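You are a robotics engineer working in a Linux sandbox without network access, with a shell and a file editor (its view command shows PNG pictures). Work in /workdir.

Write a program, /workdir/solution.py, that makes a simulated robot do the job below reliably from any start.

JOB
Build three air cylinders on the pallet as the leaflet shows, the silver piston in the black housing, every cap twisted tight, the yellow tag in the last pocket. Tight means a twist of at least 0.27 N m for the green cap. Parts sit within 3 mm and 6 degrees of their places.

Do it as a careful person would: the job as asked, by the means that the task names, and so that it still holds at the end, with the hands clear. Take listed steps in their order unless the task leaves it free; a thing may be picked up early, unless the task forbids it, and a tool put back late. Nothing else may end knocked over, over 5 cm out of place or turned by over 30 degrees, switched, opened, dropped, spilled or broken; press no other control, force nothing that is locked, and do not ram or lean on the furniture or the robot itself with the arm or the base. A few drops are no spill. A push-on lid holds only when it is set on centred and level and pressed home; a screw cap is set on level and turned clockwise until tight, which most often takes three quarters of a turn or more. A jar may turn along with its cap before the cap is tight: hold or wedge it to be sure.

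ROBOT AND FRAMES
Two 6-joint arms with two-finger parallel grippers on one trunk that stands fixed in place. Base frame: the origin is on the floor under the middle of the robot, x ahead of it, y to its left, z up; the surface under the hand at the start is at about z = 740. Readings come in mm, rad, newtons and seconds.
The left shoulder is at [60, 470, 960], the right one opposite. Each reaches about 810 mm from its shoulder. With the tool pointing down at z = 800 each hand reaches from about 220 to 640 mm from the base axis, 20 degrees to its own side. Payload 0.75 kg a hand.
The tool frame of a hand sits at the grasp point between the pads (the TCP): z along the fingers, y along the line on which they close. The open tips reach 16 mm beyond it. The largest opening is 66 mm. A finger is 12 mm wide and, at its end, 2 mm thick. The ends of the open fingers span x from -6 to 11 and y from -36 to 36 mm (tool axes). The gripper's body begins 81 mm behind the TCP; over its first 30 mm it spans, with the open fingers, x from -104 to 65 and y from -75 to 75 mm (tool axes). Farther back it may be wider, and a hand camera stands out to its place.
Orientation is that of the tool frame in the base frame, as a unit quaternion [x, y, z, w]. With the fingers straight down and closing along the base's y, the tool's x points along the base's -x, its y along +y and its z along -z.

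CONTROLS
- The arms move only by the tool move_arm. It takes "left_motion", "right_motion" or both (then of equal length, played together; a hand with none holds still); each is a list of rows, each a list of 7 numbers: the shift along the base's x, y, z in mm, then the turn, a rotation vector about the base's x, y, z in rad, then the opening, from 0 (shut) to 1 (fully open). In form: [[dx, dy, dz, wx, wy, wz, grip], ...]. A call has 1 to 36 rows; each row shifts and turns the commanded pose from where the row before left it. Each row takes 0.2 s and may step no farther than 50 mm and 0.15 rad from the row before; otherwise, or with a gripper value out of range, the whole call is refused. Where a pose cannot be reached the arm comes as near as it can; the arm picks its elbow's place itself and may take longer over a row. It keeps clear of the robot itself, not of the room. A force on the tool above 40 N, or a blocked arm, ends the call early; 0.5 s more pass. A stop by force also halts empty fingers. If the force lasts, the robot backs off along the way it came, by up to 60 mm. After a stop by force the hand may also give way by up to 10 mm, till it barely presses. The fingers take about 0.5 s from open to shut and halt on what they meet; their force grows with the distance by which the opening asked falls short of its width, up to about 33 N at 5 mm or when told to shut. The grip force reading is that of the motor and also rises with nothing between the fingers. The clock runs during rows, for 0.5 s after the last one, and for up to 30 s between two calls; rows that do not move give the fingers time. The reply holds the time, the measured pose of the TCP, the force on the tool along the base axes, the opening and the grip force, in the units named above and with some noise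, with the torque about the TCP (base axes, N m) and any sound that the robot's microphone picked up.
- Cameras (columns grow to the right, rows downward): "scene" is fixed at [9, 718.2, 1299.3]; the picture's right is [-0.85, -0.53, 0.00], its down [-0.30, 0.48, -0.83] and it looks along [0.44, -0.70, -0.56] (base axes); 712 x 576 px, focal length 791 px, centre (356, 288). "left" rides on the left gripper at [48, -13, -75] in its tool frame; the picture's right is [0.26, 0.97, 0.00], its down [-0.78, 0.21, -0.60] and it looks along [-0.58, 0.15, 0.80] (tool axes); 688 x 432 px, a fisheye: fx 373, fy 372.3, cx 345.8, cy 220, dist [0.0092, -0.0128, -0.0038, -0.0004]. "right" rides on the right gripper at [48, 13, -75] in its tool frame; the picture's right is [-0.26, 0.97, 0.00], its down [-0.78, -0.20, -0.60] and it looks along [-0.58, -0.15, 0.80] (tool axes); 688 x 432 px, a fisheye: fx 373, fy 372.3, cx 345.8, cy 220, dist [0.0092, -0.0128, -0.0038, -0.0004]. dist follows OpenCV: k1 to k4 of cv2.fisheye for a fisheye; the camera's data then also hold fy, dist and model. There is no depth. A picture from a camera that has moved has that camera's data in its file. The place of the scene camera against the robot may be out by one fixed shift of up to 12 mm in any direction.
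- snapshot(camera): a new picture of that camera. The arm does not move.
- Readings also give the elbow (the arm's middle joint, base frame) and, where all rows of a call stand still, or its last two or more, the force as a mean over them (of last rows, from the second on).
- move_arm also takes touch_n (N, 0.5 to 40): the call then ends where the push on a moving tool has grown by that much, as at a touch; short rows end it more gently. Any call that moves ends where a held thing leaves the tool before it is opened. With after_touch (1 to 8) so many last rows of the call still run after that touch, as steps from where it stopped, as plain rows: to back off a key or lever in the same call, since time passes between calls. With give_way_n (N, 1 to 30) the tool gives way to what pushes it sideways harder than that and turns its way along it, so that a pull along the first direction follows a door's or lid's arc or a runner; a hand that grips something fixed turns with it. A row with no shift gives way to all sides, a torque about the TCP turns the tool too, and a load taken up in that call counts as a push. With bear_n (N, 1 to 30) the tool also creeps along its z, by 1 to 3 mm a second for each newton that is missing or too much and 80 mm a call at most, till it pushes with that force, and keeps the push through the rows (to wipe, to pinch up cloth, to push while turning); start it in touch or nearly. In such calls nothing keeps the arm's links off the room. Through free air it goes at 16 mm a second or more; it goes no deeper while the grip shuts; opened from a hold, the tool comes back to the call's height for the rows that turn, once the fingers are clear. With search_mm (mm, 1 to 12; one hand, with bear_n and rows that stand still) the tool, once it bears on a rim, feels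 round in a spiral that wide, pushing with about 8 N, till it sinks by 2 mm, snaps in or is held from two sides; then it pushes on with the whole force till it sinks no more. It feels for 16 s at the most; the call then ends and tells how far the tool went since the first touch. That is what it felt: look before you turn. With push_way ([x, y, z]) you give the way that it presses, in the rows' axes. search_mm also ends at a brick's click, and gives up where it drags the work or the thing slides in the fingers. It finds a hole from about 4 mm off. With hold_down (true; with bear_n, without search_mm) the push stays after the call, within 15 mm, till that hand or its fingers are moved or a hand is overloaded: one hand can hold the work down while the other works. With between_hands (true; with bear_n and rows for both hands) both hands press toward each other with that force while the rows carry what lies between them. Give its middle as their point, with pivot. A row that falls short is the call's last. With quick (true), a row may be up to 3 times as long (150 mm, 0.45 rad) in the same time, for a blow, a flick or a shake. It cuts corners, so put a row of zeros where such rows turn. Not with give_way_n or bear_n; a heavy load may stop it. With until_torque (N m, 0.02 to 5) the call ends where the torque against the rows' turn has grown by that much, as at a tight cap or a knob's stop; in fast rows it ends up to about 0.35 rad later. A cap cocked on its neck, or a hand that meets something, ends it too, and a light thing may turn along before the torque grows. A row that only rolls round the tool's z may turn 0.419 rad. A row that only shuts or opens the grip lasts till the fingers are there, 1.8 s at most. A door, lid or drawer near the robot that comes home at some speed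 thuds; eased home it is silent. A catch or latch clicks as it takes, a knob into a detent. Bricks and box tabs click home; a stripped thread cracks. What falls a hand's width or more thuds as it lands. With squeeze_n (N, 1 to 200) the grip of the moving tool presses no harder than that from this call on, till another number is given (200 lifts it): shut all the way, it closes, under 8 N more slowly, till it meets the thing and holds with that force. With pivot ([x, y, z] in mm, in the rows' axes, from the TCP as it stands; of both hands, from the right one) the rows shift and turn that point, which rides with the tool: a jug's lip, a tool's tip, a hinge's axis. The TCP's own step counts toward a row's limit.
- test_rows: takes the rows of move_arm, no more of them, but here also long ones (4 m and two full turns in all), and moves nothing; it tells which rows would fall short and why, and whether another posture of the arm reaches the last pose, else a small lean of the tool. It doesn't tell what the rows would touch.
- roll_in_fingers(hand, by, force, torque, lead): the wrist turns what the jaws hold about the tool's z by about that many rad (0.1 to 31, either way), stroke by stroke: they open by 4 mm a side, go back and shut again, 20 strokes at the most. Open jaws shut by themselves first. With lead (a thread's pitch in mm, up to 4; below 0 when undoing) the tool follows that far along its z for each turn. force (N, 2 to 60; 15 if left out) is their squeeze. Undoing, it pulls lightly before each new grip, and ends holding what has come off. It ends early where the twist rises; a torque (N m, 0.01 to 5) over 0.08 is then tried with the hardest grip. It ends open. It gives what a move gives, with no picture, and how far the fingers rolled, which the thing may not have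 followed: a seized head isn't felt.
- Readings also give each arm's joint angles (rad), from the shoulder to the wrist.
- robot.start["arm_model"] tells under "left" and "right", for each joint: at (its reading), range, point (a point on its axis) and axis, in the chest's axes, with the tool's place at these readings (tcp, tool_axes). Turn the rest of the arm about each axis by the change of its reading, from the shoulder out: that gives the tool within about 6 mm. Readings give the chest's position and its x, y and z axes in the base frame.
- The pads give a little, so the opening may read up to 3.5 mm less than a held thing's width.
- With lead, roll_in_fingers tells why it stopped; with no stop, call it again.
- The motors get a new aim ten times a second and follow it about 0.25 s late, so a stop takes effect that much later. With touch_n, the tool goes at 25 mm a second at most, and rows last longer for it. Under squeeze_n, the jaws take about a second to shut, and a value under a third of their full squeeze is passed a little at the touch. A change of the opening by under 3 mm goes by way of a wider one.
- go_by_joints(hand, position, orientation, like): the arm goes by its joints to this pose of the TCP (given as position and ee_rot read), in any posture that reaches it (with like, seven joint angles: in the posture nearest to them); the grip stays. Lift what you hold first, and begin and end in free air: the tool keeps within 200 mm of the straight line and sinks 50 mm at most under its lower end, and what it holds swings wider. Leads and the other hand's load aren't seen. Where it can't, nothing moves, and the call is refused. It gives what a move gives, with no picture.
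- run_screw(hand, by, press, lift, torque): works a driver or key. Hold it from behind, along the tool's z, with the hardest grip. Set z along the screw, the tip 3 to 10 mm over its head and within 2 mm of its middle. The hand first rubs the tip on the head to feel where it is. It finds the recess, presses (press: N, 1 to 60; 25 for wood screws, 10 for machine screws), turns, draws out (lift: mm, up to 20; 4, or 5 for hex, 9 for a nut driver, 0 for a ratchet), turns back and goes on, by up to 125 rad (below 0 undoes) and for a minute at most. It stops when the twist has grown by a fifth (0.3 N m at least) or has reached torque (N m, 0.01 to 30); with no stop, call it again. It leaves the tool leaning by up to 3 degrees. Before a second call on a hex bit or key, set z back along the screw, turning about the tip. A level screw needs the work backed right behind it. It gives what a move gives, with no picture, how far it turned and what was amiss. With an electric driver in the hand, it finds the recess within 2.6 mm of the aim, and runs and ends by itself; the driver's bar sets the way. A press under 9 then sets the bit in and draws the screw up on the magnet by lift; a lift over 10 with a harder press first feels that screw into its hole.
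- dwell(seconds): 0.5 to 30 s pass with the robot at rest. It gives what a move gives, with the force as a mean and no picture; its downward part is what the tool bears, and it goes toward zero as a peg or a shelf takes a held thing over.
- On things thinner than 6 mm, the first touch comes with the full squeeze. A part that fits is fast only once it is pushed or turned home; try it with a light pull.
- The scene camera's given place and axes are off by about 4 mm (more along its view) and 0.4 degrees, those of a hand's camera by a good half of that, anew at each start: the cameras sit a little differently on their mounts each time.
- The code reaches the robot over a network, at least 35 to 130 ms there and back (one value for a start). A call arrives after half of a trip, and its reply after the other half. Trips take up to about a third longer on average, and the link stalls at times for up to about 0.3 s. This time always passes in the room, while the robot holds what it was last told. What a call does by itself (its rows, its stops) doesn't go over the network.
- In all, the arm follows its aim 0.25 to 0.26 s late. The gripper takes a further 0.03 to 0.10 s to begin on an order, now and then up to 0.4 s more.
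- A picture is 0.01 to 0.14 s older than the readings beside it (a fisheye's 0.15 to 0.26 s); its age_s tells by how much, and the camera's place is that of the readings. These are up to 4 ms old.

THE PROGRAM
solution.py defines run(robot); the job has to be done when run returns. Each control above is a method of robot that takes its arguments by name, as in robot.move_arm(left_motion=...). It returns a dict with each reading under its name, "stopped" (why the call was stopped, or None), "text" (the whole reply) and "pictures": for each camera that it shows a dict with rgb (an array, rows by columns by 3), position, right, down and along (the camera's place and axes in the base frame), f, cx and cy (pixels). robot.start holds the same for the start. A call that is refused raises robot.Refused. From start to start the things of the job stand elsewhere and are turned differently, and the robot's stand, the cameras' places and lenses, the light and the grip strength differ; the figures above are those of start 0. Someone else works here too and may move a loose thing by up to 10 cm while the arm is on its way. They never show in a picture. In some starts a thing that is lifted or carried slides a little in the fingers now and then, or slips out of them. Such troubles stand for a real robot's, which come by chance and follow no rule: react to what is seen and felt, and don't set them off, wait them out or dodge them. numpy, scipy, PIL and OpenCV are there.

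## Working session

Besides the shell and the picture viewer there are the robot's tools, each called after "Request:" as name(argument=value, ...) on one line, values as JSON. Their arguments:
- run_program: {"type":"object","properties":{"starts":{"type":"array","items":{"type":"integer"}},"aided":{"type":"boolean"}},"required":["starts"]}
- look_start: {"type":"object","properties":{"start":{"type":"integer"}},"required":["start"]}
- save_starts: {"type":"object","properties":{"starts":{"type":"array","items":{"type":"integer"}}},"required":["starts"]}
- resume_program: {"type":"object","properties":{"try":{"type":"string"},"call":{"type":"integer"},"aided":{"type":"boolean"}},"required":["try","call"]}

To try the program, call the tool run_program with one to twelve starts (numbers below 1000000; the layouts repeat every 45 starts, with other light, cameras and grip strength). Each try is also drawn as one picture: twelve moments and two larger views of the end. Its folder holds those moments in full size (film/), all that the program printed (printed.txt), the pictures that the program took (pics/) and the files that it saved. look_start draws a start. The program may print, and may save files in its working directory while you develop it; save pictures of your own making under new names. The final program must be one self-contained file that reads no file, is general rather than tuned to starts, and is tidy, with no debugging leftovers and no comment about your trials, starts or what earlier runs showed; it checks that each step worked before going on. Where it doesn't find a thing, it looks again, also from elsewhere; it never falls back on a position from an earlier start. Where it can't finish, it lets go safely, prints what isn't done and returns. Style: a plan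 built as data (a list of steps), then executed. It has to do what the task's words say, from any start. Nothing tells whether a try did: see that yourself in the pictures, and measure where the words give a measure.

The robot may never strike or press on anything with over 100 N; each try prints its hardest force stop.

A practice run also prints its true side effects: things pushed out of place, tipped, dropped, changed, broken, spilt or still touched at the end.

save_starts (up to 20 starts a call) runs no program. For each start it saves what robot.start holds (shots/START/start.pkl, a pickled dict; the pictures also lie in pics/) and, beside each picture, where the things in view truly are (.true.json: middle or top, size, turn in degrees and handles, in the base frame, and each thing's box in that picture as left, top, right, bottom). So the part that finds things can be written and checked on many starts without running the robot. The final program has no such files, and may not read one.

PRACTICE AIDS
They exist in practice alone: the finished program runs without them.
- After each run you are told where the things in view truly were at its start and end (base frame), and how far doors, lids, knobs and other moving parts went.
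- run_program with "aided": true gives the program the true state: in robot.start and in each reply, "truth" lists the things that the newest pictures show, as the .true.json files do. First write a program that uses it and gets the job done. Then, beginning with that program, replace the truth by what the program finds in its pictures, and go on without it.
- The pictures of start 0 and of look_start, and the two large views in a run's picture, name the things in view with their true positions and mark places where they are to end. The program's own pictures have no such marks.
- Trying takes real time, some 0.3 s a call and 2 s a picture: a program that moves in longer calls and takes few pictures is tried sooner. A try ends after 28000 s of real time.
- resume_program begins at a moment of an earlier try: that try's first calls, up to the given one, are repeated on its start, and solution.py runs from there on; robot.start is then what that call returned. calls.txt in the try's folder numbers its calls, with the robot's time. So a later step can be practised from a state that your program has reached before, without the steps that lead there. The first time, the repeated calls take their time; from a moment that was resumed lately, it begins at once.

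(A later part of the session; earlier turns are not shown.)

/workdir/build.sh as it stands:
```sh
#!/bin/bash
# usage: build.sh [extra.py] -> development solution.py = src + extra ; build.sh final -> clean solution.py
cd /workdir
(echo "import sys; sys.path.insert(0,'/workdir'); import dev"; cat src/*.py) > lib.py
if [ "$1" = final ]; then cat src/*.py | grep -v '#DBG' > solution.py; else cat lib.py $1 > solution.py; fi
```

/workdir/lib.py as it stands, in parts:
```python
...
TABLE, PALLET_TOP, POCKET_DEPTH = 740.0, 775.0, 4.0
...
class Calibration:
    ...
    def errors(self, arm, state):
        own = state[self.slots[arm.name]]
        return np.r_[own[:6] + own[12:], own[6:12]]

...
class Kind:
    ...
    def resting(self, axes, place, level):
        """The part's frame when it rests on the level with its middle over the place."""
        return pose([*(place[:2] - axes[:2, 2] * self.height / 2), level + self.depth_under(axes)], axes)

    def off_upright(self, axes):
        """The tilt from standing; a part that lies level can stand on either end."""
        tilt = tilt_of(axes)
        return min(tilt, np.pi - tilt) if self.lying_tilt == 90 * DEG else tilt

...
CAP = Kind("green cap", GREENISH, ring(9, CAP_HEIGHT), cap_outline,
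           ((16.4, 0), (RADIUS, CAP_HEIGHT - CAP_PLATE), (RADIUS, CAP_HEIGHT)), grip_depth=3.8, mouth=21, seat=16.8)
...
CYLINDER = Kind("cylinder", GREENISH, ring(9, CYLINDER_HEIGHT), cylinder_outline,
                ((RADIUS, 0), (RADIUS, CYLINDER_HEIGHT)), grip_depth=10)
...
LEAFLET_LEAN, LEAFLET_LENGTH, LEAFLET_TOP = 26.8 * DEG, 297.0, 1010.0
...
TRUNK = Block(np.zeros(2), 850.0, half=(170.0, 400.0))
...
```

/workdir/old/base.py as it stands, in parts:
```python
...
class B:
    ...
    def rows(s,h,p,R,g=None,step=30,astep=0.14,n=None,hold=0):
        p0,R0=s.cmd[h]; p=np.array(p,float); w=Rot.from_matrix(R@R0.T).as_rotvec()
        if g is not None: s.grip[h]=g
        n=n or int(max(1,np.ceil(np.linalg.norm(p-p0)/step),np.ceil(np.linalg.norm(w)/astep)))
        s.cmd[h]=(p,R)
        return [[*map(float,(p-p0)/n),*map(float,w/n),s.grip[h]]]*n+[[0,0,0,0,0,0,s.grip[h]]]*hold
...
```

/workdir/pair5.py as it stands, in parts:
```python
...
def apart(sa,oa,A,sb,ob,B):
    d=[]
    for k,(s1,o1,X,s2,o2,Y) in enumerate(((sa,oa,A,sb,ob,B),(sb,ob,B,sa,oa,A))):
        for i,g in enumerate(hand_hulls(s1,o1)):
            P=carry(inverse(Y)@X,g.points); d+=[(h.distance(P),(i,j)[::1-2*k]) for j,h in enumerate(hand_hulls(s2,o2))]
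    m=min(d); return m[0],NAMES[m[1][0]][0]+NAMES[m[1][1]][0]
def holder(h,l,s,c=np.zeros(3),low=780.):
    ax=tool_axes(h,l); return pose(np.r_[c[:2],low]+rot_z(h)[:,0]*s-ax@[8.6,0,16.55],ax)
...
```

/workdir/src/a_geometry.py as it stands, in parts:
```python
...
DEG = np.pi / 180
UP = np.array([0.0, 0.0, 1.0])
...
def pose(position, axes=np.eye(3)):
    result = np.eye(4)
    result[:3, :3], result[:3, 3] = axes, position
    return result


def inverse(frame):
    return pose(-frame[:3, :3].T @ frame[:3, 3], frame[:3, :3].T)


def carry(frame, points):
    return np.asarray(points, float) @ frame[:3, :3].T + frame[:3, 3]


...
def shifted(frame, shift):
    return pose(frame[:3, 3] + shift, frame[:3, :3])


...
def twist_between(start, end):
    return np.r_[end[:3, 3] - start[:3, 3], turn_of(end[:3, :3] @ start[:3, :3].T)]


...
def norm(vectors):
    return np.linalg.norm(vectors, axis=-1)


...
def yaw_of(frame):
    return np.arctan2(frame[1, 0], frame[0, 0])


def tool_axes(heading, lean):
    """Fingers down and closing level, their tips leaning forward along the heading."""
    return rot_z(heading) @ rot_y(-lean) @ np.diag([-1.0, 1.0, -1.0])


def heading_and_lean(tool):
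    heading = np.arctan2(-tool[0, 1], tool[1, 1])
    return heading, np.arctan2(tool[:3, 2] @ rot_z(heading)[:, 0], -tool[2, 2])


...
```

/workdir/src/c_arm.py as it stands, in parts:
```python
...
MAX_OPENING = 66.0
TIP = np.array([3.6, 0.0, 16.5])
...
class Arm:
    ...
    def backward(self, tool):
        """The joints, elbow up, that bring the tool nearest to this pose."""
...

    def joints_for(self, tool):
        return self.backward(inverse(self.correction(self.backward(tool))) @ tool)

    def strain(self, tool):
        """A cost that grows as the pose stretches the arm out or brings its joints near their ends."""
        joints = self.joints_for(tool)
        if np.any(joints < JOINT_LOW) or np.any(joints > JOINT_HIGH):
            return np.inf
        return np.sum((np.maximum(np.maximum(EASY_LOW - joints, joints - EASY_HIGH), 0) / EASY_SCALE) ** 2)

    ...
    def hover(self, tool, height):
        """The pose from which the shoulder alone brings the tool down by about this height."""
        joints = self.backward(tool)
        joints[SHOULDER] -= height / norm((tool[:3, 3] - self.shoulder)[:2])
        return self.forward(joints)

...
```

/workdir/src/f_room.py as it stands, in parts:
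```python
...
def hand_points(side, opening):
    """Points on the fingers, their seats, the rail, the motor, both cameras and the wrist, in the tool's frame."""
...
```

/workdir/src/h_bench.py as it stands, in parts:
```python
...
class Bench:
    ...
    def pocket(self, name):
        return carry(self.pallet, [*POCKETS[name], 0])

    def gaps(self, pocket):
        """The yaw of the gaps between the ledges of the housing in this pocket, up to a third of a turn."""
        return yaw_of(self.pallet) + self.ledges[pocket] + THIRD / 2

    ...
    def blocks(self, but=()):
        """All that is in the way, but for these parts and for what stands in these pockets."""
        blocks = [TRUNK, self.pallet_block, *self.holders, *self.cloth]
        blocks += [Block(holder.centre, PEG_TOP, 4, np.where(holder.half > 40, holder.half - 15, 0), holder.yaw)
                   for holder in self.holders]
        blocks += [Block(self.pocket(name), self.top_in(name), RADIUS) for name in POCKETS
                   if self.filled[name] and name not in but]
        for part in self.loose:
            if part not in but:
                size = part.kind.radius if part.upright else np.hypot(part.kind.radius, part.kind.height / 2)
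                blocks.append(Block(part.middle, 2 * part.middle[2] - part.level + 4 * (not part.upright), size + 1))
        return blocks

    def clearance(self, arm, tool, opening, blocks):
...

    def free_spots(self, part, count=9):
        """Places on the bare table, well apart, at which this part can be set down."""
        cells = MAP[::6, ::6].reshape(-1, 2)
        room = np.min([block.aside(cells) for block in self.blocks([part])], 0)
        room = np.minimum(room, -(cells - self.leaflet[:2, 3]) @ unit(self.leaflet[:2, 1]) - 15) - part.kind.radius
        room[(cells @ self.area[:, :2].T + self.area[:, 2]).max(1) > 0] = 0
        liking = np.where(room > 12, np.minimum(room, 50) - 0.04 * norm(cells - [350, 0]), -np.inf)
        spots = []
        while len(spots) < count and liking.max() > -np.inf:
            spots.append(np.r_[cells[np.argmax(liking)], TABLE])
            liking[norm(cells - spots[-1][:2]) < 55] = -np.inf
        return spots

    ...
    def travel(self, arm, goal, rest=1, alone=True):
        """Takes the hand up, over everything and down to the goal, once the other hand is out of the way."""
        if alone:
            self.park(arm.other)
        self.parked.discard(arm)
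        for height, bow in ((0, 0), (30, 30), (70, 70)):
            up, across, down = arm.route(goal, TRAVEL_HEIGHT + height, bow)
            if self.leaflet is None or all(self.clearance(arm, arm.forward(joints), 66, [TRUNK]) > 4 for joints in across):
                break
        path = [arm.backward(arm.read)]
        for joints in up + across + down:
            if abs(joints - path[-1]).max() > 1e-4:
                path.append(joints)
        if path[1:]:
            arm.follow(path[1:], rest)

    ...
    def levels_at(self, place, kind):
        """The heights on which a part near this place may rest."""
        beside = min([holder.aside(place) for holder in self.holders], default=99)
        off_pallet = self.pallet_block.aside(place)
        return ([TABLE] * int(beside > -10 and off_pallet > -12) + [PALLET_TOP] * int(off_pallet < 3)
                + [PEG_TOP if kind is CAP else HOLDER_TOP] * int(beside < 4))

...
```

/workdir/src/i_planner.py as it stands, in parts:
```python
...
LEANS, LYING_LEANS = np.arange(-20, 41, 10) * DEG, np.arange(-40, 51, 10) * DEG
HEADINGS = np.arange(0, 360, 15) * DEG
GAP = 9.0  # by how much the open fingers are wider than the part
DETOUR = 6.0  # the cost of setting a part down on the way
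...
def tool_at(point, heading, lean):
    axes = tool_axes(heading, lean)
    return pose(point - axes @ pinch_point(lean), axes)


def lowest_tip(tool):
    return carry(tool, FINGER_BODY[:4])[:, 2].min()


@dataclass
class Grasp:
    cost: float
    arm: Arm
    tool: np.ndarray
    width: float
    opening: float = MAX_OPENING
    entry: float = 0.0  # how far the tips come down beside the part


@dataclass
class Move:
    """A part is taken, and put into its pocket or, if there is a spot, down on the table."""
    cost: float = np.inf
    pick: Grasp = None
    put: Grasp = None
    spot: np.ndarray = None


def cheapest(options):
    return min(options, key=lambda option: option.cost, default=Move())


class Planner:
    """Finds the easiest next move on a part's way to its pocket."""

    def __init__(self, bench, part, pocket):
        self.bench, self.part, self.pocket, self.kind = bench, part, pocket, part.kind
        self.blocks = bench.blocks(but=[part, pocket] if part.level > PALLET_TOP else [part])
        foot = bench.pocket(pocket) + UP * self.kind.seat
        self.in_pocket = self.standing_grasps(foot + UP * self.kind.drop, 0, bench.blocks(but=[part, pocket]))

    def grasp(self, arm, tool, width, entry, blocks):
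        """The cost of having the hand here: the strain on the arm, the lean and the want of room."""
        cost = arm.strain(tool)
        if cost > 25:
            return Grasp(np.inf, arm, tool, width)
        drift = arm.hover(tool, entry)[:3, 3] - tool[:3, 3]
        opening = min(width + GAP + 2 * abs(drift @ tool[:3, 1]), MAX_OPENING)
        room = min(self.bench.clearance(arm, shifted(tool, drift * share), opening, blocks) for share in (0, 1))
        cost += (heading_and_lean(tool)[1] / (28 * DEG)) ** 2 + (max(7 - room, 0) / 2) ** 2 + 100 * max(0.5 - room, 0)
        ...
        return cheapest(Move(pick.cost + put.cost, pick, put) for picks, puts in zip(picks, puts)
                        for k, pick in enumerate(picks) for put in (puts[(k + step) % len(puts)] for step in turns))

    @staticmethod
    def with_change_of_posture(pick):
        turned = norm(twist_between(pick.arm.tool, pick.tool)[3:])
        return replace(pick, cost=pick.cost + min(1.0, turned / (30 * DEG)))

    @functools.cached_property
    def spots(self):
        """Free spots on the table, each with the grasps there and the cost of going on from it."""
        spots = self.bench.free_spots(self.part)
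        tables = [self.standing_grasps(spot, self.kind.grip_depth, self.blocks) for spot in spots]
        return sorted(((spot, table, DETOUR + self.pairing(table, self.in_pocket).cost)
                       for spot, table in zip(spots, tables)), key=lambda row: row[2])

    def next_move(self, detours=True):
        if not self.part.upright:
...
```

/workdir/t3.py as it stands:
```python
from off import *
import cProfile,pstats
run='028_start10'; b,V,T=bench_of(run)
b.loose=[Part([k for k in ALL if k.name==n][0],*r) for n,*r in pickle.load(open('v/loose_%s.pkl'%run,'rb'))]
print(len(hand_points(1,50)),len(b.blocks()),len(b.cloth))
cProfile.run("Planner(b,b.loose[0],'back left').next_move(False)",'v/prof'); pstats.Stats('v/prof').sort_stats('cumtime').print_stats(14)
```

```bash
cd /workdir; cat > sub.py <<'E'
def sub(f,a,b):
    f='/workdir/src/'+f; s=open(f).read(); assert s.count(a)==1,(f,a,s.count(a)); open(f,'w').write(s.replace(a,b))
def between(f,a,b,new):
    """replaces from the start of a up to the start of b"""
    f='/workdir/src/'+f; s=open(f).read(); assert s.count(a)==1,(f,a,s.count(a)); i=s.index(a); j=s.index(b,i+1) if b else len(s); open(f,'w').write(s[:i]+new+s[j:])
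E
python - <<'E'
from sub import *
between('f_room.py','@dataclass\nclass Block',None,'''@dataclass
class Block:
    """Something that stands in the way: an upright box with rounded corners, or a cylinder."""
    centre: np.ndarray
    top: float
    radius: float = 0.0
    half: tuple = (0.0, 0.0)
    yaw: float = 0.0

    @property
    def row(self):
        return [*self.centre[:2], *self.half, self.yaw, self.radius, self.top]

    def aside(self, points):
        """How far each point lies beside it."""
        return beside(points, *self.row[:-1])


def beside(points, x, y, half_x, half_y, yaw, radius):
    local = (points[..., 0] - x + 1j * (points[..., 1] - y)) * np.exp(-1j * yaw)
    along, across = abs(local.real) - half_x, abs(local.imag) - half_y
    return np.hypot(np.maximum(along, 0), np.maximum(across, 0)) + np.minimum(np.maximum(along, across), 0) - radius


def distances(points, blocks):
    """The distance of each point from each of the blocks, which are given as rows."""
    aside, above = beside(points[:, None], *blocks.T[:-1]), points[:, 2:] - blocks[:, -1]
    return np.hypot(np.maximum(aside, 0), np.maximum(above, 0)) + np.minimum(np.maximum(aside, above), 0)
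''')
between('h_bench.py','        return blocks\n','    def free_spots','''        return np.array([block.row for block in blocks])

    def clearance(self, arm, tool, opening, blocks):
        """How near the hand comes to anything, less an allowance that grows toward its wrist."""
        local = hand_points(arm.side, round(opening))
        points, behind = carry(tool, local), TIP[2] - local[:, 2]
        room = np.maximum((points - self.leaflet[:3, 3]) @ self.leaflet[:3, 2], points[:, 2] - LEAFLET_TOP) - 4
        room = np.where(behind > 35, np.minimum(room, points[:, 2] - TABLE), room)
        near = blocks[distances(points[::8], blocks).min(0) < 50]
        if len(near):
            low = points[:, 2] < near[:, -1].max() + 15
            room[low] = np.minimum(room[low], distances(points[low], near).min(1))
        return np.min(room - np.minimum(0.05 * behind, 5))

''')
sub('h_bench.py','room = np.min([block.aside(cells) for block in self.blocks([part])], 0)','room = beside(cells[:, None], *self.blocks([part]).T[:-1]).min(1)')
sub('h_bench.py','66, [TRUNK]) > 4','66, np.array([TRUNK.row])) > 4')
sub('h_bench.py','''        beside = min([holder.aside(place) for holder in self.holders], default=99)
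''','''        off_holder = min([holder.aside(place) for holder in self.holders], default=99)
''')
sub('h_bench.py','int(beside > -10','int(off_holder > -10'); sub('h_bench.py','int(beside < 4)','int(off_holder < 4)')
between('c_arm.py','    def joints_for','    def strain','')
sub('c_arm.py','joints = self.joints_for(tool)','joints = self.backward(tool) - self.errors[:6]')
between('i_planner.py','@dataclass\nclass Grasp',None,'''@dataclass
class Grasp:
    """A pose of a hand round a part. Its cost is at least that of the arm's posture, and more for want of room."""
    bench: Bench
    blocks: np.ndarray
    arm: Arm
    tool: np.ndarray
    width: float
    entry: float = 0.0  # how far the tips come down beside the part
    extra: float = 0.0

    @functools.cached_property
    def least(self):
        cost = self.arm.strain(self.tool)
        return cost + self.extra + (heading_and_lean(self.tool)[1] / (28 * DEG)) ** 2 if cost < 25 else np.inf

    @functools.cached_property
    def drift(self):
        """Where the hand is, as seen from this pose, when the tips pass the part's top on their way down."""
        return self.arm.hover(self.tool, self.entry)[:3, 3] - self.tool[:3, 3]

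    @property
    def opening(self):
        return min(self.width + GAP + 2 * abs(self.drift @ self.tool[:3, 1]), MAX_OPENING)

    @functools.cached_property
    def cost(self):
        tools = [self.tool, shifted(self.tool, self.drift)] if self.entry else [self.tool]
        room = min(self.bench.clearance(self.arm, tool, self.opening, self.blocks) for tool in tools)
        return self.least + (max(7 - room, 0) / 2) ** 2 + 100 * max(0.5 - room, 0) if room > -0.5 else np.inf


@dataclass
class Move:
    """A part is taken, and put into its pocket or, if there is a spot, down on the table."""
    pick: Grasp = None
    put: Grasp = None
    spot: np.ndarray = None
    extra: float = 0.0

    @property
    def least(self):
        return self.pick.least + self.put.least + self.extra if self.pick else np.inf

    @property
    def cost(self):
        return self.pick.cost + self.put.cost + self.extra if self.pick else np.inf


def cheapest(options):
    best = Move()
    for option in sorted(options, key=lambda option: option.least):
        if option.least >= best.cost:
            break
        if option.cost < best.cost:
            best = option
    return best


class Planner:
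    """Finds the easiest next move on a part's way to its pocket."""

    def __init__(self, bench, part, pocket):
        self.bench, self.part, self.pocket, self.kind = bench, part, pocket, part.kind
        self.blocks = bench.blocks(but=[part, pocket] if part.level > PALLET_TOP else [part])
        foot = bench.pocket(pocket) + UP * (self.kind.seat + self.kind.drop)
        self.in_pocket = self.standing_grasps(foot, 0, bench.blocks(but=[part, pocket]))

    def standing_grasps(self, foot, entry, blocks):
        """For each arm and lean, the grasps at all headings."""
        point = foot + UP * (self.kind.height - self.kind.grip_depth)
        return [[Grasp(self.bench, blocks, arm, tool_at(point, heading, lean), self.kind.width, entry)
                 for heading in HEADINGS] for arm in self.bench.arms for lean in LEANS]

    def lying_grasps(self, frame, level, leans):
        """The grasps across the lying part, with the tips down on what it lies on."""
        along = np.arctan2(frame[1, 2], frame[0, 2])
        for (height, width), heading, lean in itertools.product(self.kind.lying_grips, (along, along + np.pi), leans):
            axes = tool_axes(heading, lean)
            tool = pose(carry(frame, UP * height) - axes @ TIP, axes)
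            tool = shifted(tool, axes[:, 2] * (lowest_tip(tool) - level - 0.5) / np.cos(lean))
            for arm in self.bench.arms:
                yield Grasp(self.bench, self.blocks, arm, tool, width, 2 * self.kind.radius)

    @staticmethod
    def pairings(picks, puts, turns=range(len(HEADINGS))):
        """The picks and puts by the same arm at the same lean, their headings one of these steps apart."""
        return [Move(pick, put_row[(k + step) % len(put_row)]) for pick_row, put_row in zip(picks, puts)
                for k, pick in enumerate(pick_row) if pick.least < np.inf for step in turns]

    @staticmethod
    def from_present_posture(picks):
        tools = {}
        return [replace(pick, extra=min(1.0, norm(twist_between(tools.setdefault(pick.arm, pick.arm.read), pick.tool)[3:]) / (30 * DEG)))
                for pick in picks]

    @functools.cached_property
    def spots(self):
        """Free spots on the table, each with the grasps there and the cost of going on from it."""
        spots = self.bench.free_spots(self.part)
        tables = [self.standing_grasps(spot, self.kind.grip_depth, self.blocks) for spot in spots]
        return sorted(((spot, table, DETOUR + cheapest(self.pairings(table, self.in_pocket)).cost)
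                       for spot, table in zip(spots, tables)), key=lambda row: row[2])

    def next_move(self, detours=True):
        if not self.part.upright:
            return self.move_lying() if detours else Move()
        picks = self.standing_grasps(self.part.frame[:3, 3], self.kind.grip_depth, self.blocks)
        picks = [self.from_present_posture(row) for row in picks]
        turns = range(len(HEADINGS))
        if self.kind is CAP:
            first = round((self.bench.gaps(self.pocket) - yaw_of(self.part.frame)) / HEADINGS[1])
            turns = range(first, first + len(HEADINGS), len(HEADINGS) // 3)
        moves = [cheapest(self.pairings(picks, self.in_pocket, turns))]
        if detours and moves[0].cost > DETOUR + 3 and self.kind is not CYLINDER:
            moves += [replace(cheapest(self.pairings(picks, table)), spot=spot, extra=onward)
                      for spot, table, onward in self.spots]
        return cheapest(moves)

    def set_downs(self, pick, lean, extra):
        """The moves that set the part down at the best spots with this lean, each with the part's frame there."""
        held = inverse(pick.tool) @ self.part.frame
        for (spot, _, onward), heading in itertools.product(self.spots[:5], HEADINGS[::2]):
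            frame = self.kind.resting(tool_axes(heading, lean) @ held[:3, :3], spot, TABLE)
            put = Grasp(self.bench, self.blocks, pick.arm, frame @ inverse(held), pick.width)
            if lowest_tip(put.tool) > TABLE - 1:
                yield Move(pick, put, spot, onward + extra), frame

    def move_lying(self):
        """Stands the part up or, where there is no room to take it steeply enough, lays it down elsewhere."""
        picks = self.from_present_posture(self.lying_grasps(self.part.frame, self.part.level, LYING_LEANS))
        picks = [pick for pick in picks if pick.least < np.inf and pick.cost < np.inf]
        moves = []
        for pick, lean in itertools.product(picks, LYING_LEANS):
            tilt = self.kind.off_upright(tool_axes(0, lean) @ pick.tool[:3, :3].T @ self.part.frame[:3, :3])
            if tilt < self.kind.rights_itself and pick.width == self.kind.width:
                moves += [move for move, _ in self.set_downs(pick, lean, (tilt / (15 * DEG)) ** 2)]
        easiest = cheapest(picks)
        if picks and cheapest(moves).cost > easiest.cost + 3 * DETOUR + 4:
            for move, frame in self.set_downs(easiest, heading_and_lean(easiest.tool)[1], DETOUR + 5):
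                steep = [pick for pick in self.lying_grasps(frame, TABLE, LYING_LEANS[-1:])
                         if pick.width == self.kind.width and pick.tool[:3, 2] @ frame[:3, 2] < 0]
                moves.append(replace(move, extra=move.extra + cheapest(steep).cost))
        return cheapest(moves)
''')
between('i_planner.py','        tools = {}\n','    @functools.cached_property\n    def spots','''        """The picks, each dearer by how far the hand has to turn for it."""
        return [replace(pick, extra=min(1.0, norm(pick.tool[:3, :3] - pick.arm.read[:3, :3]).max() / (30 * DEG)))
                for pick in picks]

''')
E
./build.sh; python t3.py | cut -c1-150 | head -24;  (OMP_NUM_THREADS=1 timeout 540 python t2.py 0 > v/o0.txt 2>&1 &  OMP_NUM_THREADS=1 timeout 540 python t2.py 1 > v/o1.txt 2>&1; wait); cat v/o0.txt v/o1.txt
```

```text
894 82 62
Mon Dec 21 20:28:09 2026    v/prof

         98477 function calls (98472 primitive calls) in 0.190 seconds

   Ordered by: cumulative time
   List reduced from 147 to 14 due to restriction <14>

   ncalls  tottime  percall  cumtime  percall filename:lineno(function)
        1    0.000    0.000    0.190    0.190 {built-in method builtins.exec}
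        1    0.000    0.000    0.190    0.190 <string>:1(<module>)
        1    0.000    0.000    0.170    0.170 /workdir/lib.py:1482(next_move)
        2    0.000    0.000    0.087    0.043 /workdir/lib.py:1427(cheapest)
      672    0.001    0.000    0.083    0.000 /workdir/lib.py:1389(least)
      672    0.008    0.000    0.075    0.000 /workdir/lib.py:446(strain)
      674    0.026    0.000    0.057    0.000 /workdir/lib.py:418(backward)
        1    0.007    0.007    0.056    0.056 /workdir/lib.py:1462(pairings)
      942    0.003    0.000    0.048    0.000 {built-in method builtins.sorted}
     6697    0.002    0.000    0.045    0.000 /workdir/lib.py:1429(<lambda>)
     6700    0.004    0.000    0.043    0.000 /workdir/lib.py:1418(least)
        7    0.000    0.000    0.039    0.006 /workdir/lib.py:1422(cost)
        2    0.000    0.000    0.039    0.019 /workdir/lib.py:1403(cost)

start1 11s black piston(L) 14.1(4.6+2.0) r 105/50>90/-40[ 294. -132.]; spring(L) 27.0(5.7+0.1) r 105/0>120/0[ 312. -186.]; spring(L) 11.8(3.0+2.0) r 120/-40>0/40[330.  39.]; green cap 5.3(3.3+2.0) r 90/40>-45/40; green cap 5.6(3.6+2.0) r 30/40>135/40
start16 6s spring NONE [240.59 -53.41 747.5 ]
start26 5s black housing NONE [615.85  -3.   752.5 ]; black piston 7.3(1.1+0.0) r -90/0>-60/0[348. -15.]
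start35 9s spring 5.5(3.0+2.5) r 120/40>75/40; spring 6.8(5.7+1.1) l -90/30>45/30; spring(L) 12.5(1.5+3.2) r -90/-20>120/50[249. 129.]
start4 11s silver piston(L) 12.9(4.2+2.0) r 90/50>-60/-40[294.  93.]; black piston(L) 15.3(5.8+2.0) r 90/50>-60/-40[285.  93.]
start43 7s silver piston(L) 111.7(85.5+5.7) r 90/40>-60/40[ 474. -195.]; silver piston(L) 13.2(4.2+2.0) r 120/50>-90/-40[ 474. -195.]; spring 6.9(4.9+2.0) l -75/40>-15/40; spring(L) 11.5(3.1+2.0) r -90/-40>120/40[249.  21.]
start10 7s black piston 8.0(6.9+1.1) l -90/30>-120/30; spring(L) 13.0(4.2+2.0) r 90/40>-60/-40[267. -42.]
start20 7s black piston(L) 13.8(4.3+2.0) r 90/50>-60/-40[285.   3.]
start29 6s black housing 6.5(4.5+2.0) l -15/40>0/40; silver piston 5.8(3.0+2.8) r 120/40>30/40; spring 10.4(3.2+1.1) r 60/30>120/30[357.  48.]; spring 10.1(7.3+2.8) r 0/40>30/40; spring NONE [ 545.45 -118.09  747.5 ]
start38 4s red housing 5.7(3.3+2.5) r 75/40>15/40; black piston 5.5(3.0+2.5) r 120/40>15/40; black piston(L) 13.7(4.2+2.0) r 90/50>-60/-40[330.  57.]; spring 5.5(3.0+2.5) r 75/40>15/40; green cap 5.9(3.0+2.9) l 45/40>-60/40
start42 14s red housing 9.7(6.4+3.3) l 90/40>-45/40; silver housing 5.9(3.9+2.0) l -75/40>-90/40; silver piston(L) 25.6(1.1+0.9) r 90/-10>-90/-10[ 312. -123.]; silver piston(L) 15.4(4.9+2.0) r 90/40>120/-40[ 312. -123.]
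start5 9s black piston 6.1(3.1+3.0) r 105/40>30/40; silver piston(L) 13.6(3.0+3.2) r -90/-40>120/50[312.  57.]; spring 6.4(3.4+3.0) r 120/40>30/40; spring(L) 15.1(6.6+2.0) r 90/40>-60/-40[ 393. -204.]; yellow tag 5.3(3.4+2.0) l -75/30>45/30
```

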